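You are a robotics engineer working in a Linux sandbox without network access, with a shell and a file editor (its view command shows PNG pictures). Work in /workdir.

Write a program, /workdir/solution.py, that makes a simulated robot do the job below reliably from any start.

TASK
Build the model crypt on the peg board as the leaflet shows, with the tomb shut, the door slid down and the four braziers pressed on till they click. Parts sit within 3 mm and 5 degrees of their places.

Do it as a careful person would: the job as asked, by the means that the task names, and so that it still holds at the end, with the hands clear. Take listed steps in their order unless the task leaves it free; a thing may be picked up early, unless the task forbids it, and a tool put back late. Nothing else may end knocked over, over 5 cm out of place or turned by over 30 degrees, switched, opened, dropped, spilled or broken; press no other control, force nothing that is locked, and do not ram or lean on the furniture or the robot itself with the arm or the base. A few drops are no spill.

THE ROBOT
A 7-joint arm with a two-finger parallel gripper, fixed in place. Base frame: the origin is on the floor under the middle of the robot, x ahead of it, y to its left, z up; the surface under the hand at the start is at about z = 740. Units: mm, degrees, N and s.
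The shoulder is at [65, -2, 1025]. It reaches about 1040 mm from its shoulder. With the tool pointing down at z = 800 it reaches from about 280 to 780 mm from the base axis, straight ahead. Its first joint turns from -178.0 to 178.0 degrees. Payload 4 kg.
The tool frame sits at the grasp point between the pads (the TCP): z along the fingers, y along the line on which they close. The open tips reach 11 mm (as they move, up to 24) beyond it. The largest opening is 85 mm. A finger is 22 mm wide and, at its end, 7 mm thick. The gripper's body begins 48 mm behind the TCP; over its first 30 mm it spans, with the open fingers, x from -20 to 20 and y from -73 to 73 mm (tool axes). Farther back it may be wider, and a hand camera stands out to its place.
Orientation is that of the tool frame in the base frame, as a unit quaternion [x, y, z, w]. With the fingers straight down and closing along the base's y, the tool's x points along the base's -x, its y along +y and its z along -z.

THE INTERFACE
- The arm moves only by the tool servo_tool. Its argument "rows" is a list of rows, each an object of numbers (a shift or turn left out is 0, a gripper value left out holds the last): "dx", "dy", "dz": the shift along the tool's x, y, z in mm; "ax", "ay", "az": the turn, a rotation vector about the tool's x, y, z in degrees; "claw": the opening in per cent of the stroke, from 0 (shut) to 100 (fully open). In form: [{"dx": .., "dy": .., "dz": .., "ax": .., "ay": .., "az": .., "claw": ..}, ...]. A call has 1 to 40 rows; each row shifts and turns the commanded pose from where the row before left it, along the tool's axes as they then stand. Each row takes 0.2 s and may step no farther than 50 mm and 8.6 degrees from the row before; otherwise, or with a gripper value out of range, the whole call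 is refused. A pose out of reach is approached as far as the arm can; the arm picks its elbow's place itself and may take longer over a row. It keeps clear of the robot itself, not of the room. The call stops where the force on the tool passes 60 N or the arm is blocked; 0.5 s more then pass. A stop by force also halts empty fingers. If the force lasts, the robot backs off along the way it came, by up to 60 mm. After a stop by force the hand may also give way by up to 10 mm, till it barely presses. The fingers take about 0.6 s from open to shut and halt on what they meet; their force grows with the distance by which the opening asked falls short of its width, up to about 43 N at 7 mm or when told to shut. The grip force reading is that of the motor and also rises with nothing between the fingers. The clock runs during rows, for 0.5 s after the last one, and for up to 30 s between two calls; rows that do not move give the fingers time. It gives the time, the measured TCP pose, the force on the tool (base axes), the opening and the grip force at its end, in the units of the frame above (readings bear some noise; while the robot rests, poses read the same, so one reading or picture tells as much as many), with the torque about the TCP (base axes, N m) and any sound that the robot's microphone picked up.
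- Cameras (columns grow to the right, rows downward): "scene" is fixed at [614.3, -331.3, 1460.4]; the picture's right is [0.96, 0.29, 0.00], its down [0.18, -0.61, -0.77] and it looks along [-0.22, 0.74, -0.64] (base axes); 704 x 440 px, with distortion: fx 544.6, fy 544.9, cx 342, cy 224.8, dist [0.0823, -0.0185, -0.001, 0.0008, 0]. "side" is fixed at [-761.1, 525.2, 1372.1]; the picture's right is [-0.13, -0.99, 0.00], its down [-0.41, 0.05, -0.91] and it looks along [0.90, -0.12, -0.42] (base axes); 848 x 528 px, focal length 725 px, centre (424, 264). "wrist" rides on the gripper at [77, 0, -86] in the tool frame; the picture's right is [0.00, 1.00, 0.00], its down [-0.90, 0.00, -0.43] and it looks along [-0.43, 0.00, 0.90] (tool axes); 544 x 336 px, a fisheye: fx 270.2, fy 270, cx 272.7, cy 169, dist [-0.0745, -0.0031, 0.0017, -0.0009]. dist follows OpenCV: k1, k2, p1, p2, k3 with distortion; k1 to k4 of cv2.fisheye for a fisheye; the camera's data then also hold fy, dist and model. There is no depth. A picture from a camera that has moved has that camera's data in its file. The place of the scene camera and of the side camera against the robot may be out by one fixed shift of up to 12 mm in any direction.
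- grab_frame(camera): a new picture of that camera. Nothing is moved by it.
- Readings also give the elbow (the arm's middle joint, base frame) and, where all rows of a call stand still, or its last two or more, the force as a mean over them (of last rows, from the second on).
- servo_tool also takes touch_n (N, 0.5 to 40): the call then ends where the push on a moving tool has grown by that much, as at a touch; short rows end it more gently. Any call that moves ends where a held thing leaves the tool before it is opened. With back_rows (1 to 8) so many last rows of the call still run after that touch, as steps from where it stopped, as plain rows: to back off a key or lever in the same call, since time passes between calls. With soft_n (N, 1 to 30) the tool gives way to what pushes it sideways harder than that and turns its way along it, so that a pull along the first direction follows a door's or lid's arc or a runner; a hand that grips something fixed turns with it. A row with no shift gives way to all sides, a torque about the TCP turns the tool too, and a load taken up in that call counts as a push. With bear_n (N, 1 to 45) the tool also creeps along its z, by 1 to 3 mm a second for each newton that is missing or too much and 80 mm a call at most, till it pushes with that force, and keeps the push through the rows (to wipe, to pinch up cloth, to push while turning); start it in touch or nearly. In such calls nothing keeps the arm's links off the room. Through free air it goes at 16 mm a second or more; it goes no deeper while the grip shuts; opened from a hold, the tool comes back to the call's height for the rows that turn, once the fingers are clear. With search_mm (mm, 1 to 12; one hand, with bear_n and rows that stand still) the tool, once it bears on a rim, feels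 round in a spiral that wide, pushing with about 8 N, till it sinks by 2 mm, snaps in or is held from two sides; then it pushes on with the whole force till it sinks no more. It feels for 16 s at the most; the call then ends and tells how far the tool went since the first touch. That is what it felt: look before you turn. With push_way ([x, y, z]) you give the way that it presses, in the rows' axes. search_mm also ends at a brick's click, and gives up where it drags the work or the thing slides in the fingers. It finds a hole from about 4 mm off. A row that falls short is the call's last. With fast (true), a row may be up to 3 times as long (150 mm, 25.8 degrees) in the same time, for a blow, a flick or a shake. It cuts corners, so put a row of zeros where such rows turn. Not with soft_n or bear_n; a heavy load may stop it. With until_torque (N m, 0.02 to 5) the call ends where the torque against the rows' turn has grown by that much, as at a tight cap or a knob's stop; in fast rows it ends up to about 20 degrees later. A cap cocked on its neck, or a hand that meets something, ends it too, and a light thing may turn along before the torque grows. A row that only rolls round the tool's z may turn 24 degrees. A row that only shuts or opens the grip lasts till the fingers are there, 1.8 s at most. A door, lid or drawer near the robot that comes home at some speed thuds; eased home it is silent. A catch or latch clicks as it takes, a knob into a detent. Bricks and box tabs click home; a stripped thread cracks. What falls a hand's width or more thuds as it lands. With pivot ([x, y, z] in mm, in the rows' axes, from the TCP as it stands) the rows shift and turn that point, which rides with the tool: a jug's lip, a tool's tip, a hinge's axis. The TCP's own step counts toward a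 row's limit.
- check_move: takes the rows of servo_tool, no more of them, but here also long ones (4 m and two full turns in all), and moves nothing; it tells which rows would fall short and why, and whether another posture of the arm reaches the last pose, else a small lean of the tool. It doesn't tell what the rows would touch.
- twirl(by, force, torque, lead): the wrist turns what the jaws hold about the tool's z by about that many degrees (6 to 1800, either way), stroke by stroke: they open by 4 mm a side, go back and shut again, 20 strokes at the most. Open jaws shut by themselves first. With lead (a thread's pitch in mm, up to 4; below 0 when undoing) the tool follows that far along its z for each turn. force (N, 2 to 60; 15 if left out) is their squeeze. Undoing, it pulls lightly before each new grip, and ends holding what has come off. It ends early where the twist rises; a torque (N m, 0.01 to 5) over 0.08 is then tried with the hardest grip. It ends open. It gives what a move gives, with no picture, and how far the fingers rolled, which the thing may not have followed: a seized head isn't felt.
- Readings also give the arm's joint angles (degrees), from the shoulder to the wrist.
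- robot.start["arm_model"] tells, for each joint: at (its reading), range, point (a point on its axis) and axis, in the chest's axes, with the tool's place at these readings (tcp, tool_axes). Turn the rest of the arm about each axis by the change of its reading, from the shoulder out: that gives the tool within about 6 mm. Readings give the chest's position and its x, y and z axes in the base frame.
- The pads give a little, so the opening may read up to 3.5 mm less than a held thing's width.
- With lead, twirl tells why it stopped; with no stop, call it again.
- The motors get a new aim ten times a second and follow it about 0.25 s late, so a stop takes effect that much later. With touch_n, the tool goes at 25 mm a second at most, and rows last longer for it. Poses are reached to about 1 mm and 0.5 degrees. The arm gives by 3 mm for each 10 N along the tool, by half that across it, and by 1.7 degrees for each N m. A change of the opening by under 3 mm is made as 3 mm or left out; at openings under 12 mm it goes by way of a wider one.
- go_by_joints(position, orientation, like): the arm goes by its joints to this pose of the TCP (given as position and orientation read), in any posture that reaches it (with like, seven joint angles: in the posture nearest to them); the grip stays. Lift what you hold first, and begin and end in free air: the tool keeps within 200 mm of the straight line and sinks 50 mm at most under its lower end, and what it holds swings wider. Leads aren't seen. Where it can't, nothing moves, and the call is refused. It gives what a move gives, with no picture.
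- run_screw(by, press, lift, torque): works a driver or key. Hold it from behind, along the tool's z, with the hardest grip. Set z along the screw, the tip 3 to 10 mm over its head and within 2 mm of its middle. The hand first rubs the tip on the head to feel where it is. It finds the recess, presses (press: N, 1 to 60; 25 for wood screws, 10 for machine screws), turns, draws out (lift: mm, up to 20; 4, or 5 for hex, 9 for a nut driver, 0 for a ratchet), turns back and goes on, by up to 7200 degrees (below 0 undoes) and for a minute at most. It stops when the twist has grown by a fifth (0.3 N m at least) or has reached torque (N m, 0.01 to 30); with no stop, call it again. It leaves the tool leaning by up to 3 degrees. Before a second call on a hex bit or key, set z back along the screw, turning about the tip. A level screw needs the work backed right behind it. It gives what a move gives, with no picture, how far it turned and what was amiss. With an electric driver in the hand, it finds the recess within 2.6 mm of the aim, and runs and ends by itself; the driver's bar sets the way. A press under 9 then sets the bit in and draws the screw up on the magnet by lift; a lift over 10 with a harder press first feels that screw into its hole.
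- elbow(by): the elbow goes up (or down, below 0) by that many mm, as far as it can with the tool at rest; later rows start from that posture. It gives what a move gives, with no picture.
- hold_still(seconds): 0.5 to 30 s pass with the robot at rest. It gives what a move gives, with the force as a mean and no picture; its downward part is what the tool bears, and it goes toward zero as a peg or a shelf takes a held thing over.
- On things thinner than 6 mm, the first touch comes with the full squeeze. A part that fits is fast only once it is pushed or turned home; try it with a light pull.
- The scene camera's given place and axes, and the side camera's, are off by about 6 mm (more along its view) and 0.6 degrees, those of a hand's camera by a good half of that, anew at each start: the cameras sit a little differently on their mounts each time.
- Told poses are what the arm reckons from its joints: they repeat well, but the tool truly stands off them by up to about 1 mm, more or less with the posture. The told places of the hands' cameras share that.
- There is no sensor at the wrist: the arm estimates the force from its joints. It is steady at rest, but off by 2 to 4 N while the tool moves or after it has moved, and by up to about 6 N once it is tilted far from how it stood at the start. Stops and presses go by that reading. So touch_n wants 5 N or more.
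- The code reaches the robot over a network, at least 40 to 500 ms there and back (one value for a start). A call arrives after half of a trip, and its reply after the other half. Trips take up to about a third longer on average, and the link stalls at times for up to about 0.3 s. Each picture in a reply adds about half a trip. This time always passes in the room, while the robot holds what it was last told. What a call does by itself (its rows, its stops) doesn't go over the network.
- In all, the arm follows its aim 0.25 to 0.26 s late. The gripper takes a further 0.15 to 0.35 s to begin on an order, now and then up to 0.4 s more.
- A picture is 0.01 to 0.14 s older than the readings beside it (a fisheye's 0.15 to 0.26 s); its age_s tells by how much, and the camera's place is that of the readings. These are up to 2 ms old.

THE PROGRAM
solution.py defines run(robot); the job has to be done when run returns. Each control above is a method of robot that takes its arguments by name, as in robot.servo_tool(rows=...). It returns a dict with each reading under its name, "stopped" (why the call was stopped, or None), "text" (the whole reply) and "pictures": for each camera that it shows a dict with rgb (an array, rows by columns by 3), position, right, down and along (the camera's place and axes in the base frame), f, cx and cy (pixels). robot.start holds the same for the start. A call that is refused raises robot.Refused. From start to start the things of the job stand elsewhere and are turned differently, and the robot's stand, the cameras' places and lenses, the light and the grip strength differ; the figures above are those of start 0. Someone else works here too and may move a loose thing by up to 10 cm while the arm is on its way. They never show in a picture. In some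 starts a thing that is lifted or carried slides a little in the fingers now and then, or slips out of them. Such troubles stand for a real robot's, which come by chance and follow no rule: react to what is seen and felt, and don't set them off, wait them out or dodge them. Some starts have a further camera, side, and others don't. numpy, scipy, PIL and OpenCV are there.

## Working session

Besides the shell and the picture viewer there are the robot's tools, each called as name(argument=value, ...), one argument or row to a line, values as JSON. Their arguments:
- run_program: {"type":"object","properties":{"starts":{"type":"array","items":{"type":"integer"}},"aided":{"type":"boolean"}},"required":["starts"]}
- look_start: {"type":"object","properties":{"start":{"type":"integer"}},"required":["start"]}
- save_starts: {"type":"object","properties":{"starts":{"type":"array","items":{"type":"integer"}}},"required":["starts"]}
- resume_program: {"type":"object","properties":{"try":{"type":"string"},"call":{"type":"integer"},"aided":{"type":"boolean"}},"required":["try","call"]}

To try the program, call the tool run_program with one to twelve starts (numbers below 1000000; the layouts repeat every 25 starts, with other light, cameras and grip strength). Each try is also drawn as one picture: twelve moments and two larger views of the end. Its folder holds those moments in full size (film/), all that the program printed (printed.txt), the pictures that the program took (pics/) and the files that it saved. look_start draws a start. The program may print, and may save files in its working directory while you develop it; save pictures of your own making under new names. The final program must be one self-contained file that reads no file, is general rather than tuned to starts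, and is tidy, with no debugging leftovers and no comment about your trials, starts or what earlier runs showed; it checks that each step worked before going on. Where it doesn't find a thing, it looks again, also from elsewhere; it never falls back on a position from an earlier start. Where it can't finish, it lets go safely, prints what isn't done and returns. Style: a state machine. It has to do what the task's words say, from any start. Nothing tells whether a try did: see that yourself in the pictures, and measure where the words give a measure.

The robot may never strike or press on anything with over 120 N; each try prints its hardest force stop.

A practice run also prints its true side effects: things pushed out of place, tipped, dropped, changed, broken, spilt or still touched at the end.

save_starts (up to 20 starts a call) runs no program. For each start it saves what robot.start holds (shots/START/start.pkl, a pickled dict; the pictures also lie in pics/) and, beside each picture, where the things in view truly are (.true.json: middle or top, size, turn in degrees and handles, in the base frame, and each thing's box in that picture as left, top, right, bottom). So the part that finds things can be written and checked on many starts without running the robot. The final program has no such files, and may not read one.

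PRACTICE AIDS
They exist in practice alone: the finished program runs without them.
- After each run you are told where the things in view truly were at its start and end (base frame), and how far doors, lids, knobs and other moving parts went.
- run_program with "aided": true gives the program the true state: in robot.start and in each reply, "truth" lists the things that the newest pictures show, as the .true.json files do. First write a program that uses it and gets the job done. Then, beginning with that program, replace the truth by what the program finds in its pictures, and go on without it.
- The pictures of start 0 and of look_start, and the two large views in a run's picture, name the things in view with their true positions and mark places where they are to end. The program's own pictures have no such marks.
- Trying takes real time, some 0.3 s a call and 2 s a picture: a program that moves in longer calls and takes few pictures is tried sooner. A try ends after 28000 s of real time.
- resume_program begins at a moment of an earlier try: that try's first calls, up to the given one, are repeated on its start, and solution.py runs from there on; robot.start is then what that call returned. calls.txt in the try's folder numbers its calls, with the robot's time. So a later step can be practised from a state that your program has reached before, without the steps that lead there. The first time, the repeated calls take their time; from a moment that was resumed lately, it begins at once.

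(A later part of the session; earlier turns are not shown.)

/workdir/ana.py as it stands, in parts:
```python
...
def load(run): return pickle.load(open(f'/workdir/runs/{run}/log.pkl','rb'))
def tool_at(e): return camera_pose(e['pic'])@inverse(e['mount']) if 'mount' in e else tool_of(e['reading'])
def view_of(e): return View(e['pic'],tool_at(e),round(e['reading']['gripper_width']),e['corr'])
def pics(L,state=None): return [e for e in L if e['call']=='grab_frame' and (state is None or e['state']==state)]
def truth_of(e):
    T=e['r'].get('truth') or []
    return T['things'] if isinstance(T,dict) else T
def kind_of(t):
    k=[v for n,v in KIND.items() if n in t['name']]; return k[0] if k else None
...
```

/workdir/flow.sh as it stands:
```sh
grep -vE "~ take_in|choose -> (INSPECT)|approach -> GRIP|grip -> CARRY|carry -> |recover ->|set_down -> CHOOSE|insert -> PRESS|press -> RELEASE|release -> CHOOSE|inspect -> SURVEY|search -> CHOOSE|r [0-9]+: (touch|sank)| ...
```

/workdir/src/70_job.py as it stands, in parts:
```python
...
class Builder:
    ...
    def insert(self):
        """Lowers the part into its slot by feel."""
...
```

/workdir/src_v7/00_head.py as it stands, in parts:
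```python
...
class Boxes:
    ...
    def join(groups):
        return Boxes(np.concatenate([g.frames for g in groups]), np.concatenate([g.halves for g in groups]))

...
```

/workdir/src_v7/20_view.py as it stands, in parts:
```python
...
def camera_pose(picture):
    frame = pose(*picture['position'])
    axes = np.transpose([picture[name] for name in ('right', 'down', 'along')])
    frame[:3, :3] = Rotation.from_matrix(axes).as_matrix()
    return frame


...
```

run_program(
  starts=[131,145,45,30,121,16,152,168],
  aided=true,
)

```text
start 131: the program ran to its end; ended at 923 s after 391 calls; force stops 0; side effects: none; picture: runs/032_start131/film.png
truly, at the start (base frame, mm): peg board middle [488.0, 394.0, 752.0], turned -47.0 degrees; pegged floor tile middle [527.0, 88.0, 749.0], turned 139.0 degrees; crypt wall tile middle [388.0, 698.0, 771.0], turned 66.0 degrees; crypt wall tile middle [407.0, 526.0, 771.0], turned -140.0 degrees; crypt wall tile middle [746.0, 211.0, 771.0], turned 17.0 degrees; grooved doorway tile middle [676.0, 150.0, 766.0], turned 121.0 degrees; crypt corner tile middle [456.0, 593.0, 777.0], turned -78.0 degrees; crypt corner tile middle [702.0, 316.0, 777.0], turned 117.0 degrees; crypt corner tile middle [609.0, 223.0, 777.0], turned 92.0 degrees; crypt corner tile middle [454.0, 171.0, 777.0], turned 19.0 degrees; model tomb middle [258.0, 544.0, 749.0], turned -134.0 degrees; tomb lid middle [831.0, 252.0, 746.0], turned -39.0 degrees; model plank door middle [298.0, 465.0, 769.0], turned -41.0 degrees; model brazier middle [364.0, 270.0, 749.0], turned -122.0 degrees; model brazier middle [225.0, 449.0, 749.0], turned 89.0 degrees; model brazier middle [271.0, 398.0, 749.0], turned -58.0 degrees
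truly, at the end (base frame, mm): peg board middle [488.0, 394.0, 752.0], turned -47.0 degrees; pegged floor tile middle [493.0, 398.0, 763.0], turned -47.0 degrees; crypt wall tile middle [528.0, 359.0, 785.0], turned -137.0 degrees; crypt wall tile middle [530.0, 432.0, 785.0], turned -48.0 degrees; crypt wall tile middle [457.0, 436.0, 785.0], turned 44.0 degrees; grooved doorway tile middle [454.0, 362.0, 780.0], turned 133.0 degrees; crypt corner tile middle [566.0, 395.0, 791.0], turned -137.0 degrees; crypt corner tile middle [489.0, 324.0, 791.0], turned 133.0 degrees; crypt corner tile middle [419.0, 401.0, 791.0], turned 43.0 degrees; crypt corner tile middle [495.0, 471.0, 791.0], turned -48.0 degrees; model tomb middle [493.0, 398.0, 776.0], turned 133.0 degrees; tomb lid middle [493.0, 397.0, 788.0], turned 133.0 degrees; model plank door middle [439.0, 348.0, 792.0], turned -47.0 degrees; model brazier middle [590.0, 394.0, 836.0], turned -102.0 degrees; model brazier middle [497.0, 495.0, 836.0], turned -172.0 degrees; model brazier middle [395.0, 401.0, 836.0], turned 126.0 degrees
The crypt is built.
t 923.2 surveys 1 tries 23 mishaps 0

start 145: the program ran to its end; ended at 853 s after 352 calls; force stops 0; side effects: none; picture: runs/032_start145/film.png
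truly, at the start (base frame, mm): peg board middle [570.0, 375.0, 752.0], turned -32.0 degrees; pegged floor tile middle [526.0, 156.0, 749.0], turned 38.0 degrees; crypt wall tile middle [367.0, 529.0, 771.0], turned 135.0 degrees; crypt wall tile middle [317.0, 466.0, 771.0], turned 25.0 degrees; crypt wall tile middle [660.0, 112.0, 771.0], turned -120.0 degrees; grooved doorway tile middle [874.0, 307.0, 766.0], turned 172.0 degrees; crypt corner tile middle [342.0, 671.0, 777.0], turned 176.0 degrees; crypt corner tile middle [677.0, 221.0, 777.0], turned 0.0 degrees; crypt corner tile middle [828.0, 211.0, 777.0], turned 145.0 degrees; crypt corner tile middle [303.0, 336.0, 777.0], turned 114.0 degrees; model tomb middle [393.0, 264.0, 749.0], turned -36.0 degrees; tomb lid middle [419.0, 224.0, 746.0], turned -55.0 degrees; model plank door middle [399.0, 433.0, 769.0], turned -37.0 degrees; model brazier middle [428.0, 580.0, 749.0], turned -50.0 degrees; model brazier middle [502.0, 233.0, 749.0], turned 103.0 degrees; model brazier middle [356.0, 395.0, 749.0], turned 74.0 degrees
truly, at the end (base frame, mm): peg board middle [570.0, 375.0, 752.0], turned -32.0 degrees; pegged floor tile middle [573.0, 379.0, 763.0], turned -33.0 degrees; crypt wall tile middle [530.0, 408.0, 785.0], turned 57.0 degrees; crypt wall tile middle [600.0, 423.0, 785.0], turned -32.0 degrees; crypt wall tile middle [617.0, 352.0, 785.0], turned -122.0 degrees; grooved doorway tile middle [546.0, 335.0, 780.0], turned 148.0 degrees; crypt corner tile middle [589.0, 308.0, 791.0], turned 147.0 degrees; crypt corner tile middle [502.0, 363.0, 791.0], turned 58.0 degrees; crypt corner tile middle [645.0, 396.0, 791.0], turned -122.0 degrees; crypt corner tile middle [557.0,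 451.0, 791.0], turned -33.0 degrees; model tomb middle [573.0, 379.0, 776.0], turned -32.0 degrees; tomb lid middle [573.0, 379.0, 788.0], turned -32.0 degrees; model plank door middle [535.0, 318.0, 792.0], turned 148.0 degrees; model brazier middle [668.0, 401.0, 836.0], turned -106.0 degrees; model brazier middle [479.0, 358.0, 836.0], turned 170.0 degrees; model brazier middle [594.0, 285.0, 836.0], turned -81.0 degrees
The crypt is built.
t 852.6 surveys 1 tries 21 mishaps 0

start 45: the program ran to its end; ended at 1627 s after 774 calls; force stops 0; side effects: crypt rest tipped; picture: runs/032_start45/film.png
truly, at the start (base frame, mm): peg board middle [570.0, 375.0, 752.0], turned -32.0 degrees; pegged floor tile middle [526.0, 156.0, 749.0], turned 38.0 degrees; crypt wall tile middle [367.0, 529.0, 771.0], turned 135.0 degrees; crypt wall tile middle [317.0, 466.0, 771.0], turned 25.0 degrees; crypt wall tile middle [660.0, 112.0, 771.0], turned -120.0 degrees; grooved doorway tile middle [874.0, 307.0, 766.0], turned 172.0 degrees; crypt corner tile middle [342.0, 671.0, 777.0], turned 176.0 degrees; crypt corner tile middle [677.0, 221.0, 777.0], turned 0.0 degrees; crypt corner tile middle [828.0, 211.0, 777.0], turned 145.0 degrees; crypt corner tile middle [303.0, 336.0, 777.0], turned 114.0 degrees; model tomb middle [393.0, 264.0, 749.0], turned -36.0 degrees; tomb lid middle [419.0, 224.0, 746.0], turned -55.0 degrees; model plank door middle [399.0, 433.0, 769.0], turned -37.0 degrees; model brazier middle [428.0, 580.0, 749.0], turned -50.0 degrees; model brazier middle [502.0, 233.0, 749.0], turned 103.0 degrees; model brazier middle [356.0, 395.0, 749.0], turned 74.0 degrees
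truly, at the end (base frame, mm): peg board middle [570.0, 375.0, 752.0], turned -32.0 degrees; pegged floor tile middle [573.0, 379.0, 763.0], turned -32.0 degrees; crypt wall tile middle [677.0, 193.0, 771.0], turned -4.0 degrees; crypt wall tile middle [601.0, 423.0, 785.0], turned -32.0 degrees; crypt wall tile middle [530.0, 407.0, 785.0], turned 58.0 degrees; grooved doorway tile middle [545.0, 336.0, 780.0], turned 147.0 degrees; crypt corner tile middle [342.0, 671.0, 777.0], turned 176.0 degrees; crypt corner tile middle [468.0, 497.0, 765.0], turned 78.0 degrees; crypt corner tile middle [828.0, 211.0, 777.0], turned 145.0 degrees; crypt corner tile middle [388.0, 407.0, 765.0], turned 160.0 degrees; model tomb middle [574.0, 379.0, 776.0], turned -32.0 degrees; tomb lid middle [574.0, 378.0, 788.0], turned -32.0 degrees; model plank door middle [402.0, 530.0, 753.0], turned -176.0 degrees; model brazier middle [438.0, 588.0, 749.0], turned 34.0 degrees; model brazier middle [502.0, 233.0, 749.0], turned 103.0 degrees; model brazier middle [335.0, 405.0, 749.0], turned 153.0 degrees
Recovering from a mishap: Dropped in CARRY.
Recovering from a mishap: Dropped in GRIP.
Recovering from a mishap: Blocked in SET_DOWN.
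Recovering from a mishap: Blocked in SET_DOWN.
Recovering from a mishap: Blocked in SET_DOWN.
Recovering from a mishap: Blocked in SET_DOWN.
Recovering from a mishap: Blocked in SET_DOWN.
Recovering from a mishap: Dropped in GRIP.
Traceback (most recent call last):
  File "solution.py", line 2160, in run
    b.run()
    ~~~~~^^
  File "solution.py", line 1708, in run
    state = getattr(self, state.name.lower())()
  File "solution.py", line 2126, in g
    out = f(self)
  File "solution.py", line 1866, in survey
    survey = Survey(self.tour(), self.world.table)
                    ~~~~~~~~~^^
  File "solution.py", line 2169, in _capped
    if self.surveys > 9: raise KeyboardInterrupt('cap')
                         ^^^^^^^^^^^^^^^^^^^^^^^^^^^^^^
KeyboardInterrupt: cap

t 1626.6 surveys 10 tries 22 mishaps 8

start 30: the program ran to its end; ended at 791 s after 378 calls; force stops 0; side effects: none; picture: runs/032_start30/film.png
truly, at the start (base frame, mm): peg board middle [602.0, 293.0, 752.0], turned 135.0 degrees; pegged floor tile middle [680.0, -60.0, 749.0], turned -138.0 degrees; crypt wall tile middle [349.0, 266.0, 771.0], turned 107.0 degrees; crypt wall tile middle [463.0, 568.0, 771.0], turned -86.0 degrees; crypt wall tile middle [670.0, 88.0, 771.0], turned 175.0 degrees; grooved doorway tile middle [561.0, 1.0, 766.0], turned -140.0 degrees; crypt corner tile middle [535.0, 476.0, 777.0], turned 159.0 degrees; crypt corner tile middle [847.0, 119.0, 777.0], turned 152.0 degrees; crypt corner tile middle [715.0, 179.0, 777.0], turned -63.0 degrees; crypt corner tile middle [353.0, 445.0, 777.0], turned -150.0 degrees; model tomb middle [445.0, 428.0, 749.0], turned -79.0 degrees; tomb lid middle [439.0, 227.0, 746.0], turned -109.0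 degrees; model plank door middle [432.0, 327.0, 769.0], turned -39.0 degrees; model brazier middle [281.0, 335.0, 749.0], turned -134.0 degrees; model brazier middle [442.0, 132.0, 749.0], turned -164.0 degrees; model brazier middle [368.0, 149.0, 749.0], turned -93.0 degrees
truly, at the end (base frame, mm): peg board middle [602.0, 292.0, 752.0], turned 135.0 degrees; pegged floor tile middle [597.0, 288.0, 763.0], turned 135.0 degrees; crypt wall tile middle [634.0, 251.0, 785.0], turned -135.0 degrees; crypt wall tile middle [561.0, 324.0, 785.0], turned 45.0 degrees; crypt wall tile middle [561.0, 251.0, 785.0], turned 135.0 degrees; grooved doorway tile middle [634.0, 324.0, 780.0], turned -45.0 degrees; crypt corner tile middle [598.0, 215.0, 791.0], turned 135.0 degrees; crypt corner tile middle [524.0, 288.0, 791.0], turned 45.0 degrees; crypt corner tile middle [598.0, 361.0, 791.0], turned -45.0 degrees; crypt corner tile middle [671.0, 288.0, 791.0], turned -136.0 degrees; model tomb middle [597.0, 288.0, 776.0], turned -45.0 degrees; tomb lid middle [597.0, 288.0, 788.0], turned -45.0 degrees; model plank door middle [647.0, 338.0, 792.0], turned -45.0 degrees; model brazier middle [598.0, 385.0, 836.0], turned -97.0 degrees; model brazier middle [500.0, 288.0, 836.0], turned 154.0 degrees; model brazier middle [695.0, 288.0, 836.0], turned -97.0 degrees
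Recovering from a mishap: Dropped in GRIP.
The crypt is built.
t 790.5 surveys 2 tries 21 mishaps 1

start 121: the program ran to its end; ended at 1513 s after 644 calls; force stops 0; side effects: none; picture: runs/032_start121/film.png
truly, at the start (base frame, mm): peg board middle [555.0, 454.0, 752.0], turned 41.0 degrees; pegged floor tile middle [719.0, 306.0, 749.0], turned 48.0 degrees; crypt wall tile middle [298.0, 563.0, 771.0], turned 136.0 degrees; crypt wall tile middle [290.0, 418.0, 771.0], turned -71.0 degrees; crypt wall tile middle [711.0, 166.0, 771.0], turned 149.0 degrees; grooved doorway tile middle [501.0, 282.0, 766.0], turned -46.0 degrees; crypt corner tile middle [473.0, 678.0, 777.0], turned 161.0 degrees; crypt corner tile middle [787.0, 393.0, 777.0], turned -33.0 degrees; crypt corner tile middle [592.0, 164.0, 777.0], turned -166.0 degrees; crypt corner tile middle [425.0, 598.0, 777.0], turned -3.0 degrees; model tomb middle [349.0, 670.0, 749.0], turned 131.0 degrees; tomb lid middle [380.0, 369.0, 746.0], turned -128.0 degrees; model plank door middle [352.0, 488.0, 769.0], turned -12.0 degrees; model brazier middle [343.0, 321.0, 749.0], turned 10.0 degrees; model brazier middle [626.0, 264.0, 749.0], turned -68.0 degrees; model brazier middle [518.0, 198.0, 749.0], turned -87.0 degrees
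truly, at the end (base frame, mm): peg board middle [551.0, 448.0, 752.0], turned 41.0 degrees; pegged floor tile middle [547.0, 452.0, 763.0], turned 41.0 degrees; crypt wall tile middle [512.0, 491.0, 785.0], turned 41.0 degrees; crypt wall tile middle [507.0, 418.0, 785.0], turned 130.0 degrees; crypt wall tile middle [586.0, 486.0, 785.0], turned -49.0 degrees; grooved doorway tile middle [581.0, 413.0, 780.0], turned -139.0 degrees; crypt corner tile middle [552.0, 525.0, 791.0], turned -49.0 degrees; crypt corner tile middle [620.0, 447.0, 791.0], turned -139.0 degrees; crypt corner tile middle [542.0, 379.0, 791.0], turned 128.0 degrees; crypt corner tile middle [473.0, 457.0, 791.0], turned 41.0 degrees; model tomb middle [547.0, 452.0, 776.0], turned 41.0 degrees; tomb lid middle [547.0, 453.0, 788.0], turned 41.0 degrees; model plank door middle [595.0, 398.0, 792.0], turned 41.0 degrees; model brazier middle [553.0, 549.0, 836.0], turned -159.0 degrees; model brazier middle [644.0, 445.0, 836.0], turned -154.0 degrees; model brazier middle [450.0, 458.0, 836.0], turned 170.0 degrees
Recovering from a mishap: Blocked in INSERT.
Recovering from a mishap: Dropped in GRIP.
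Recovering from a mishap: Dropped in CARRY.
Recovering from a mishap: Dropped in SET_DOWN.
The crypt is built.
t 1512.9 surveys 6 tries 30 mishaps 4

start 16: the program ran to its end; ended at 772 s after 332 calls; force stops 0; side effects: none; picture: runs/032_start16/film.png
truly, at the start (base frame, mm): peg board middle [590.0, 321.0, 752.0], turned -45.0 degrees; pegged floor tile middle [711.0, 178.0, 749.0], turned -144.0 degrees; crypt wall tile middle [464.0, 170.0, 771.0], turned -40.0 degrees; crypt wall tile middle [346.0, 352.0, 771.0], turned 155.0 degrees; crypt wall tile middle [868.0, 164.0, 771.0], turned -80.0 degrees; grooved doorway tile middle [638.0, 147.0, 766.0], turned -141.0 degrees; crypt corner tile middle [430.0, 475.0, 777.0], turned -118.0 degrees; crypt corner tile middle [783.0, 307.0, 777.0], turned 58.0 degrees; crypt corner tile middle [800.0, 214.0, 777.0], turned -27.0 degrees; crypt corner tile middle [544.0, 520.0, 777.0], turned -145.0 degrees; model tomb middle [320.0, 488.0, 749.0], turned 34.0 degrees; tomb lid middle [559.0, 157.0, 746.0], turned 143.0 degrees; model plank door middle [422.0, 273.0, 769.0], turned -7.0 degrees; model brazier middle [302.0, 429.0, 749.0], turned 59.0 degrees; model brazier middle [693.0, 83.0, 749.0], turned 31.0 degrees; model brazier middle [452.0, 367.0, 749.0], turned -81.0 degrees
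truly, at the end (base frame, mm): peg board middle [590.0, 321.0, 752.0], turned -45.0 degrees; pegged floor tile middle [594.0, 325.0, 763.0], turned -45.0 degrees; crypt wall tile middle [557.0, 362.0, 785.0], turned 45.0 degrees; crypt wall tile middle [631.0, 361.0, 785.0], turned -45.0 degrees; crypt wall tile middle [631.0, 289.0, 785.0], turned -135.0 degrees; grooved doorway tile middle [557.0, 289.0, 780.0], turned 135.0 degrees; crypt corner tile middle [594.0, 399.0, 791.0], turned -45.0 degrees; crypt corner tile middle [667.0, 326.0, 791.0], turned -135.0 degrees; crypt corner tile middle [521.0, 325.0, 791.0], turned 45.0 degrees; crypt corner tile middle [594.0, 253.0, 791.0], turned 135.0 degrees; model tomb middle [594.0, 324.0, 776.0], turned -45.0 degrees; tomb lid middle [593.0, 324.0, 788.0], turned 135.0 degrees; model plank door middle [544.0, 275.0, 792.0], turned 135.0 degrees; model brazier middle [691.0, 326.0, 836.0], turned 178.0 degrees; model brazier middle [594.0, 229.0, 836.0], turned -83.0 degrees; model brazier middle [497.0, 325.0, 836.0], turned 167.0 degrees
The crypt is built.
t 771.7 surveys 1 tries 20 mishaps 0

start 152: the program ran to its end; ended at 817 s after 383 calls; force stops 0; side effects: none; picture: runs/032_start152/film.png
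truly, at the start (base frame, mm): peg board middle [493.0, 451.0, 752.0], turned -52.0 degrees; pegged floor tile middle [319.0, 387.0, 749.0], turned 22.0 degrees; crypt wall tile middle [422.0, 636.0, 771.0], turned 101.0 degrees; crypt wall tile middle [298.0, 608.0, 771.0], turned 144.0 degrees; crypt wall tile middle [755.0, 300.0, 771.0], turned 18.0 degrees; grooved doorway tile middle [698.0, 223.0, 766.0], turned -38.0 degrees; crypt corner tile middle [333.0, 762.0, 777.0], turned -96.0 degrees; crypt corner tile middle [713.0, 378.0, 777.0], turned -53.0 degrees; crypt corner tile middle [636.0, 302.0, 777.0], turned 88.0 degrees; crypt corner tile middle [405.0, 309.0, 777.0], turned 50.0 degrees; model tomb middle [204.0, 570.0, 749.0], turned -95.0 degrees; tomb lid middle [522.0, 267.0, 746.0], turned 118.0 degrees; model plank door middle [330.0, 502.0, 769.0], turned -27.0 degrees; model brazier middle [439.0, 172.0, 749.0], turned -114.0 degrees; model brazier middle [295.0, 314.0, 749.0], turned -107.0 degrees; model brazier middle [509.0, 127.0, 749.0], turned 80.0 degrees
truly, at the end (base frame, mm): peg board middle [492.0, 450.0, 752.0], turned -52.0 degrees; pegged floor tile middle [497.0, 454.0, 763.0], turned -52.0 degrees; crypt wall tile middle [465.0, 495.0, 785.0], turned 39.0 degrees; crypt wall tile middle [538.0, 486.0, 785.0], turned -52.0 degrees; crypt wall tile middle [529.0, 413.0, 785.0], turned -143.0 degrees; grooved doorway tile middle [456.0, 422.0, 780.0], turned 129.0 degrees; crypt corner tile middle [488.0, 381.0, 791.0], turned 129.0 degrees; crypt corner tile middle [570.0, 446.0, 791.0], turned -141.0 degrees; crypt corner tile middle [424.0, 463.0, 791.0], turned 41.0 degrees; crypt corner tile middle [506.0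, 527.0, 791.0], turned -53.0 degrees; model tomb middle [497.0, 455.0, 776.0], turned -52.0 degrees; tomb lid middle [497.0, 455.0, 788.0], turned 128.0 degrees; model plank door middle [441.0, 409.0, 792.0], turned -51.0 degrees; model brazier middle [485.0, 357.0, 836.0], turned -76.0 degrees; model brazier middle [593.0, 443.0, 836.0], turned -179.0 degrees; model brazier middle [509.0, 551.0, 836.0], turned 173.0 degrees
Recovering from a mishap: Dropped in GRIP.
The crypt is built.
t 817.0 surveys 2 tries 21 mishaps 1

start 168: the program ran to its end; ended at 744 s after 330 calls; force stops 0; side effects: none; picture: runs/032_start168/film.png
truly, at the start (base frame, mm): peg board middle [466.0, 356.0, 752.0], turned -39.0 degrees; pegged floor tile middle [542.0, 188.0, 749.0], turned 61.0 degrees; crypt wall tile middle [460.0, 716.0, 771.0], turned -43.0 degrees; crypt wall tile middle [419.0, 631.0, 771.0], turned 69.0 degrees; crypt wall tile middle [742.0, 264.0, 771.0], turned 15.0 degrees; grooved doorway tile middle [579.0, 49.0, 766.0], turned 173.0 degrees; crypt corner tile middle [306.0, 686.0, 777.0], turned 154.0 degrees; crypt corner tile middle [648.0, 329.0, 777.0], turned 142.0 degrees; crypt corner tile middle [668.0, 174.0, 777.0], turned 145.0 degrees; crypt corner tile middle [235.0, 473.0, 777.0], turned -59.0 degrees; model tomb middle [276.0, 546.0, 749.0], turned 141.0 degrees; tomb lid middle [605.0, 258.0, 746.0], turned 90.0 degrees; model plank door middle [312.0, 423.0, 769.0], turned -45.0 degrees; model brazier middle [262.0, 276.0, 749.0], turned -80.0 degrees; model brazier middle [424.0, 547.0, 749.0], turned 69.0 degrees; model brazier middle [199.0, 391.0, 749.0], turned -65.0 degrees
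truly, at the end (base frame, mm): peg board middle [466.0, 354.0, 752.0], turned -39.0 degrees; pegged floor tile middle [470.0, 359.0, 763.0], turned -39.0 degrees; crypt wall tile middle [510.0, 326.0, 785.0], turned -130.0 degrees; crypt wall tile middle [503.0, 399.0, 785.0], turned -39.0 degrees; crypt wall tile middle [429.0, 391.0, 785.0], turned 51.0 degrees; grooved doorway tile middle [437.0, 318.0, 780.0], turned 140.0 degrees; crypt corner tile middle [543.0, 367.0, 791.0], turned -129.0 degrees; crypt corner tile middle [478.0, 286.0, 791.0], turned 141.0 degrees; crypt corner tile middle [396.0, 352.0, 791.0], turned 51.0 degrees; crypt corner tile middle [462.0, 432.0, 791.0], turned -39.0 degrees; model tomb middle [470.0, 358.0, 776.0], turned 141.0 degrees; tomb lid middle [470.0, 359.0, 788.0], turned 141.0 degrees; model plank door middle [425.0, 302.0, 792.0], turned 140.0 degrees; model brazier middle [373.0, 349.0, 836.0], turned 166.0 degrees; model brazier middle [480.0, 262.0, 836.0], turned -60.0 degrees; model brazier middle [460.0, 456.0, 836.0], turned 145.0 degrees
The crypt is built.
t 744.2 surveys 1 tries 21 mishaps 0
```

```bash
cd /workdir; for f in runs/032*/log.txt; do awk '/6 doorway direct/{f=1} f&&/touch_n|bear_n/{print FILENAME, $0} f&&/release ->/{f=0}' $f; done | sed -E "s/runs\///; s/\/log.txt//; s/ +/ /g; s/F \[.*//; s/\{'touch_n'\}/t/; s/\{[^}]*\}/S/"; bash flow.sh 032_start45 | head -75; echo; bash flow.sh 032_start121 | head -40
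```

```text
032_start121 311 t [-0.2 0.1 -0.1 0.1 -0. -0.1] 
032_start131 170 t [ 0.4 0.2 3.2 0.1 -0.1 0.1] 
032_start131 172 S [ 0.6 0.9 1.2 -2.4 0.1 -0.8] 
032_start145 156 t [-0.2 -1.1 -0. -0.4 -0.1 -0.1] 
032_start152 212 t [-0.3 0.2 -0.6 -0.1 -0. 0. ] 
032_start16 145 t [-0. -0.3 -0. -0.1 0.1 0. ] 
032_start168 142 t [ 0.4 -0.4 -0. 0.1 -0.1 -0.1] 
032_start30 190 t [-0.1 0.2 0.5 -0.1 -0.1 -0.2] 
032_start45 231 t [ 0.4 -0.3 -0.4 -0.1 0. -0.2] 
38 find_board -> CHOOSE loose 16 
66 grip -> SURVEY 
93 survey -> CHOOSE loose 15 
170 6 doorway STAGE cost 11.0 w 11 tilt 30 at [872 293 763]
181 grip -> SURVEY 
208 survey -> CHOOSE loose 10 
208 6 doorway STAGE cost 11.0 w 11 tilt 30 at [873 291 763]
259 carry RAISED Dropped ['carry:1956', 'go_to:1753', 'travel:1615', 'follow:1608', 'take:1591'] 
288 survey -> SEARCH loose 7 missing {'door': 1}
 f door q 1.48 B [-177 -41 21] up [-0.33 -0.39 0.86]
 f door q 1.37 B [-173 -43 27] up [0.06 0.55 0.84]
342 8 door STAGE cost 13.3 w 49 tilt 24 at [402 439 775]
 345 F [ 1 -0 8] w 21.1 r 2: the held thing left the tool 
347 grip RAISED Dropped ['grip:1951', 'rise:1758', 'travel:1615', 'follow:1608', 'take:1591'] 
349 put_aside -> CARRY 
 ~ follow 0.02 -> 0.27 [ 0.5 0.7 1.7 0 1.4 -0 ]
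355 set_down -> SURVEY 
382 survey -> SEARCH loose 7 missing {'door': 1}
 f door q 0.83 B [-127 -30 35] up [-0.19 0.38 -0.9 ]
 f door q 1.09 B [-151 -44 33] up [-0.06 0.96 -0.27]
436 8 door STAGE cost 18.6 w 32 tilt 13 at [422 422 787]
444 set_down RAISED Blocked ['set_down:2051'] 
445 put_aside -> CARRY 
448 set_down RAISED Blocked ['set_down:2051'] 
449 put_aside -> CARRY 
452 set_down RAISED Blocked ['set_down:2051'] 
453 put_aside -> CARRY 
456 set_down RAISED Blocked ['set_down:2051'] 
457 put_aside -> CARRY 
 ~ follow 0.46 -> 0.67 [-1.6 0.7 2.8 -0 1.1 0 ]
462 set_down -> SURVEY 
489 survey -> CHOOSE loose 8 
 ~ presence fl0.69 to0.64 li0.57 wa0.76 wa0.15! wa0.27! do0.71 co-0.43!
528 survey -> SEARCH loose 10 missing {'wall': 1}
 ~ confirms wall False
 ~ confirms wall False
 f wall q 1.68 B [97 2 18] up [ 0.08 -0.96 -0.28]
 f wall q 2.05 B [96 3 19] up [ 0.11 -0.97 -0.23]
 f wall q 0.23 B [-233 48 13] up [-0.01 -0.98 -0.22]
600 4 wall STAGE cost 15.5 w 50.8 tilt 50 at [655 329 773]
611 set_down RAISED Blocked ['set_down:2051'] 
612 put_aside -> CARRY 
618 set_down -> SURVEY 
645 survey -> CHOOSE loose 11 
 ~ presence fl0.72 to0.66 li0.58 wa0.78 wa0.16! wa-0.21! do0.72 co-0.41!
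657 inspect -> CHOOSE 
657 4 wall STAGE cost 10.2 w 50.8 tilt 7 at [293 407 759]
 663 F [1 2 1] w 8.3 r 7: the held thing left the tool 
663 grip RAISED Dropped ['grip:1951', 'rise:1758', 'travel:1615', 'follow:1608', 'take:1591'] 
692 survey -> CHOOSE loose 11 
 ~ presence fl0.72 to0.66 li0.57 wa0.78 wa0.16! wa-0.21! do0.72 co-0.41!
704 inspect -> CHOOSE 
704 4 wall STAGE cost 9.5 w 50.8 tilt 15 at [299 425 759]
716 set_down -> SURVEY 
743 survey -> CHOOSE loose 11 
761 5 wall STAGE cost 14.6 w 50.8 tilt 7 at [456 435 759]
774 set_down -> SURVEY 

38 find_board -> CHOOSE loose 16 
 50 {'search_mm', 'bear_n'} [-3.5 -0.8 -0 -0.3 1 0.3] F [ 1 -1 8] w 50.7 
 69 {'search_mm', 'bear_n'} [ 4.9 -0.7 2.4 2 0.1 -0.5] F [-1 -2 8] w 42.1 
70 insert -> CARRY 
76 insert RAISED Blocked ['insert:1970', 'settle:1625'] 
77 put_aside -> CARRY 
 ~ follow 0.38 -> 0.80 [ 0.5 0.3 2.2 0 -1.8 0 ]
83 set_down -> SURVEY 
110 survey -> CHOOSE loose 15 
122 inspect -> CHOOSE 
132 grip -> SURVEY 
159 survey -> CHOOSE loose 15 
 167 [ 7.2 -224.4 49.8 -0 0.4 60.9] F [ 1 1 -0] w 0.0 r 6: the held thing left the tool 
167 grip RAISED Dropped ['grip:1951', 'rise:1758', 'travel:1615', 'follow:1608', 'take:1591'] 
196 survey -> CHOOSE loose 15 
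208 inspect -> CHOOSE 
 220 {'search_mm', 'bear_n'} [ 0.9 -1.9 4.2 1.1 0.2 0.5] F [1 0 7] w 24.2 
221 insert -> CARRY 
 293 {'search_mm', 'bear_n'} [-0.6 -1 -0.3 0.5 -0.2 -0.4] F [2 1 7] w 50.7 
 345 {'search_mm', 'bear_n'} [ 1.4 1.7 1.7 -0.8 -0.8 -2.4] F [-0 1 7] w 10.9 
349 9 corner STAGE cost 2.2 w 11 tilt 23 at [785 407 772]
 ~ follow 0.55 -> 0.89 [ 0.2 0.1 3.7 0 -3.2 -0 ]
372 carry RAISED Dropped ['carry:1956', 'go_to:1753', 'travel:1615', 'follow:1608', 'take:1591'] 
401 survey -> CHOOSE loose 7 
413 inspect -> CHOOSE 
428 10 corner STAGE cost 3.0 w 11 tilt 22 at [478 667 772]
 489 {'search_mm', 'bear_n'} [ 0.1 0.2 8.2 -0.3 -0.7 0.8] F [2 1 7] w 17.9 
490 insert -> CARRY 
521 14 brazier STAGE cost 0.0 w 18 tilt 0 at [626 266 749]
 532 {'touch_n'} F [2 2 2] w 0.0 r 11: the held thing left the tool 
532 set_down RAISED Dropped ['set_down:2046', 'come_down:1763', 'follow:1608', 'take:1591'] 
561 survey -> CHOOSE loose 2 
573 inspect -> CHOOSE 
591 15 brazier STAGE cost 0.0 w 18 tilt 0 at [342 322 749]
 ~ seen_closely brazier -> brazier moved [4.8 3.1]
 617 {'search_mm', 'bear_n'} [ 0.5 1.7 9 -0.1 -0.8 -0.9] F [-1 -0 6] w 17.9 
618 insert -> CARRY 
 626 {'search_mm', 'bear_n'} [-1.3 -1.2 2.4 0.9 -0.8 2.2] F [-0 2 5] w 17.9 
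643 inspect -> CHOOSE 
643 choose -> FINISH 
```

View /workdir/runs/032_start45/film.png

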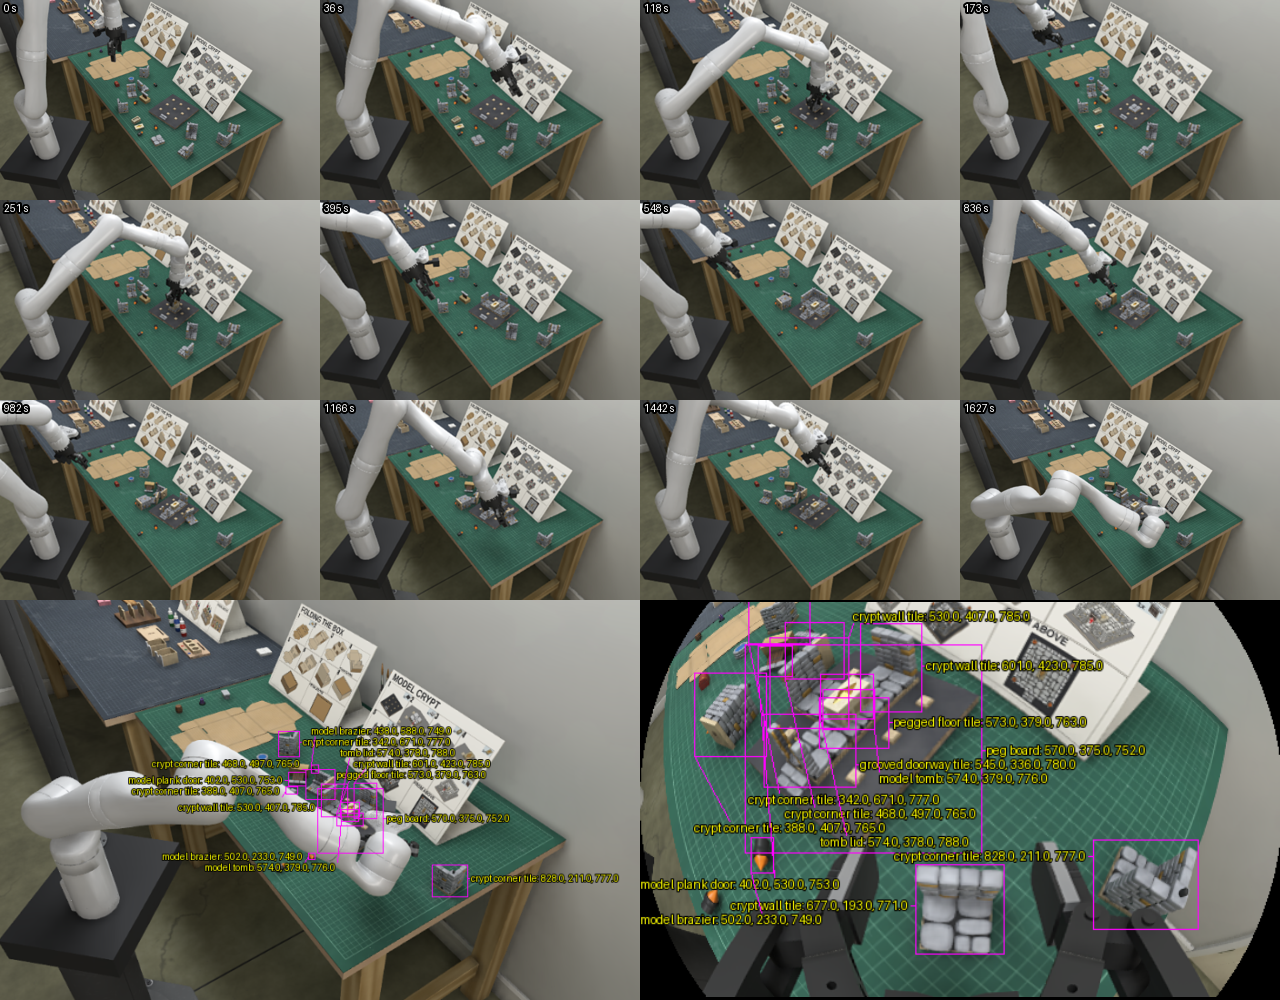

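```bash
cd /workdir; cat > /tmp/h3.py <<'E'
import sys; sys.path.insert(0,'/workdir')
from ana import *
L=load(sys.argv[1]); a,b=int(sys.argv[2]),int(sys.argv[3]); known=[]
for e in L:
    if 'n' in e and e['n']<=b:
        r=e['r']; new=[]
        for x in truth_of(e):
            k=kind_of(x) or x['name'][:9]
            if not any(k==y[0] and np.abs(np.subtract(x['centre'],y[1])).max()<3 and abs(x['tilt']-y[2])<4 for y in known): new.append((k,x['centre'],x['tilt'])); known.append(new[-1])
        if new and e['n']>=a: print(e['n'],e['state'],e['call'][:5],np.round(r.get('position',0)),'w',r.get('gripper_width'),(r.get('stopped') or '')[11:34],r.get('heard',''),' '.join(f'{k}{np.int32(c)}t{t}' for k,c,t in new))
E
python /tmp/h3.py 032_start45 250 470 | cut -c1-200; sed -n '/^259/,/^462/p' runs/032_start45/log.txt | grep -v "approach ->\|grip -> CARRY\|carry -> \|recover ->\|put_aside ->" | cut -c1-190 | head -40; python /tmp/v1.py 032_start45 340 460 grip,carry | cut -c1-150
```

```text
258 grip servo [318. 321. 903.] w 10.9   corner[303 336 875]t3
259 carry servo [385. 340. 910.] w 0.0 row 4: the held thing l thud corner[408 392 765]t90 door[406 441 769]t3 brazier[359 394 749]t82
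345 grip servo [415. 454. 816.] w 21.1 row 2: the held thing l  door[400 444 777]t25
347 grip servo [448. 441. 904.] w 9.9   door[450 426 863]t70
349 recover servo [467. 435. 960.] w 9.9   door[471 421 918]t72
350 carry servo [451. 442. 908.] w 9.9   door[453 426 867]t71
352 set_down servo [423. 451. 822.] w 9.9   door[425 436 781]t71
353 set_down servo [423. 451. 816.] w 9.9 row 8: the force on the  door[425 436 775]t71
354 set_down servo [423. 451. 816.] w 22.1   door[429 435 767]t94
439 grip servo [444. 429. 810.] w 22.4   door[430 447 767]t94
441 grip servo [447. 426. 910.] w 22.4   door[433 443 867]t95
442 carry servo [646. 181. 871.] w 22.4   door[635 198 827]t98
444 set_down servo [647. 181. 811.] w 22.1 row 16: the force on th  door[636 199 767]t95
446 carry servo [375. 506. 873.] w 22.1   wall[475 442 773]t107 door[364 526 831]t93
448 set_down servo [374. 510. 811.] w 22.1 row 15: the force on th  door[363 530 768]t93
449 recover servo [375. 506. 871.] w 22.1   door[364 526 828]t93
450 carry servo [303. 418. 873.] w 22.1   door[303 442 831]t93
452 set_down servo [302. 424. 811.] w 22.1 row 15: the force on th  door[303 447 768]t93
453 recover servo [303. 420. 871.] w 22.1   door[303 443 828]t93
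454 carry servo [695. 231. 874.] w 22.1   wall[470 445 772]t104 wall[668 318 774]t106 door[719 233 830]t92
456 set_down servo [699. 233. 813.] w 22.1 row 16: the force on th  door[723 234 768]t93
458 carry servo [450. 532. 874.] w 22.1   wall[441 436 765]t90 corner[468 497 765]t90 door[440 512 830]t93
460 set_down servo [447. 532. 862.] w 22.1 row 7: the force on the  door[437 512 818]t94
461 set_down servo [447. 532. 862.] w 33.9   door[402 531 754]t104 brazier[430 583 749]t89
462 set_down servo [450. 536. 962.] w 33.9   door[402 530 753]t108 brazier[438 588 749]t84
259 carry RAISED Dropped ['carry:1956', 'go_to:1753', 'travel:1615', 'follow:1608', 'take:1591'] 
      ~ take_in brazier:0.56:0.10 brazier:0.46:0.10 brazier:0.54:0.10 corner:0.47:-0.01 brazier:0.34:0.10
288 t578 survey -> SEARCH (14.8s) j3 19 board [572.66 378.7  753.9 ] -32.43 loose 7 missing {'door': 1}
      ~ find door q 0.05 at [532. 344. 760.] board [-16. -51.   6.] up [ 0.09 -0.99  0.08]
      ~ find door q 1.48 at [402. 439. 775.] board [-177.  -41.   21.] up [-0.33 -0.39  0.86]
      ~ find door q 1.37 at [404. 435. 781.] board [-173.  -43.   27.] up [0.06 0.55 0.84]
342 t682 search -> CHOOSE (58.9s) j3 8 
342 t682 choose -> APPROACH (1.7s) j3 8 8 door STAGE cost 13.3 w 49 tilt 24 at [402. 439. 775.]
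      345   F [ 1. -0.  8.] w 21.1 r 2: the held thing left the tool 
347 grip RAISED Dropped ['grip:1951', 'rise:1758', 'travel:1615', 'follow:1608', 'take:1591'] 
      ~ follow 0.02 -> 0.27 [ 0.5  0.7  1.7  0.   1.4 -0. ]
      353 {'touch_n'}  F [ 1. -2.  2.] w 9.9 r 8: touch 
355 t733 set_down -> SURVEY (0.0s) j3 -2 
      ~ take_in brazier:0.55:0.10 brazier:0.45:0.10 brazier:0.51:0.10 corner:0.45:-0.01 brazier:0.31:0.10
382 t772 survey -> SEARCH (9.3s) j3 17 board [572.92 378.77 753.9 ] -32.40 loose 7 missing {'door': 1}
      ~ find door q 0.05 at [586. 392. 761.] board [ 4. 19.  7.] up [ 0.08 -0.99  0.08]
      ~ find door q 0.83 at [449. 421. 789.] board [-127.  -30.   35.] up [-0.19  0.38 -0.9 ]
      ~ find door q 1.09 at [422. 422. 787.] board [-151.  -44.   33.] up [-0.06  0.96 -0.27]
436 t884 search -> CHOOSE (74.2s) j3 8 
436 t884 choose -> APPROACH (7.2s) j3 8 8 door STAGE cost 18.6 w 32 tilt 13 at [422. 422. 787.]
      444 {'touch_n'}  F [ 0. -2.  2.] w 22.1 r 16: touch 
444 set_down RAISED Blocked ['set_down:2051'] 
      448 {'touch_n'}  F [-1. -1.  1.] w 22.1 r 15: touch 
448 set_down RAISED Blocked ['set_down:2051'] 
      452 {'touch_n'}  F [-0. -2.  2.] w 22.1 r 15: touch 
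452 set_down RAISED Blocked ['set_down:2051'] 
      456 {'touch_n'}  F [-1. -0.  1.] w 22.1 r 16: touch 
456 set_down RAISED Blocked ['set_down:2051'] 
      ~ follow 0.46 -> 0.67 [-1.6  0.7  2.8 -0.   1.1  0. ]
      460 {'touch_n'}  F [-0. -1.  1.] w 22.1 r 7: touch 
462 t978 set_down -> SURVEY (0.0s) j3 -6 
346 grip door [380. 445. 791.] up [0.4  0.13 0.91] x [-0.89  0.29  0.35] ([400.0, 444.0, 777.0], -20.0, 25)
351 carry door [430. 426. 862.] up [0.41 0.29 0.86] x [ 0.9  -0.3  -0.32] ([453.0, 427.0, 867.0], -18.0, 71)
440 grip door [429. 416. 760.] up [0.3  0.23 0.93] x [ 0.69 -0.72 -0.04] ([430.0, 447.0, 767.0], 133.0, 94)
443 carry door [631. 171. 851.] up [-0.84 -0.48 -0.25] x [ 0.5  -0.87  0.01] ([635.0, 199.0, 827.0], 95.0, 98)
447 carry door [359. 498. 852.] up [-0.85 -0.44 -0.27] x [ 0.48 -0.88 -0.06] ([364.0, 526.0, 831.0], 80.0, 93)
451 carry door [285. 419. 853.] up [-0.96  0.04 -0.27] x [-0.02 -1.   -0.06] ([303.0, 442.0, 831.0], 47.0, 93)
455 carry door [696. 249. 853.] up [ 0.04  0.96 -0.28] x [-1.    0.02 -0.06] ([719.0, 233.0, 830.0], -54.0, 92)
459 carry door [465. 522. 853.] up [ 0.81 -0.52 -0.27] x [ 0.53  0.85 -0.06] ([440.0, 512.0, 830.0], -120.0, 93)
```

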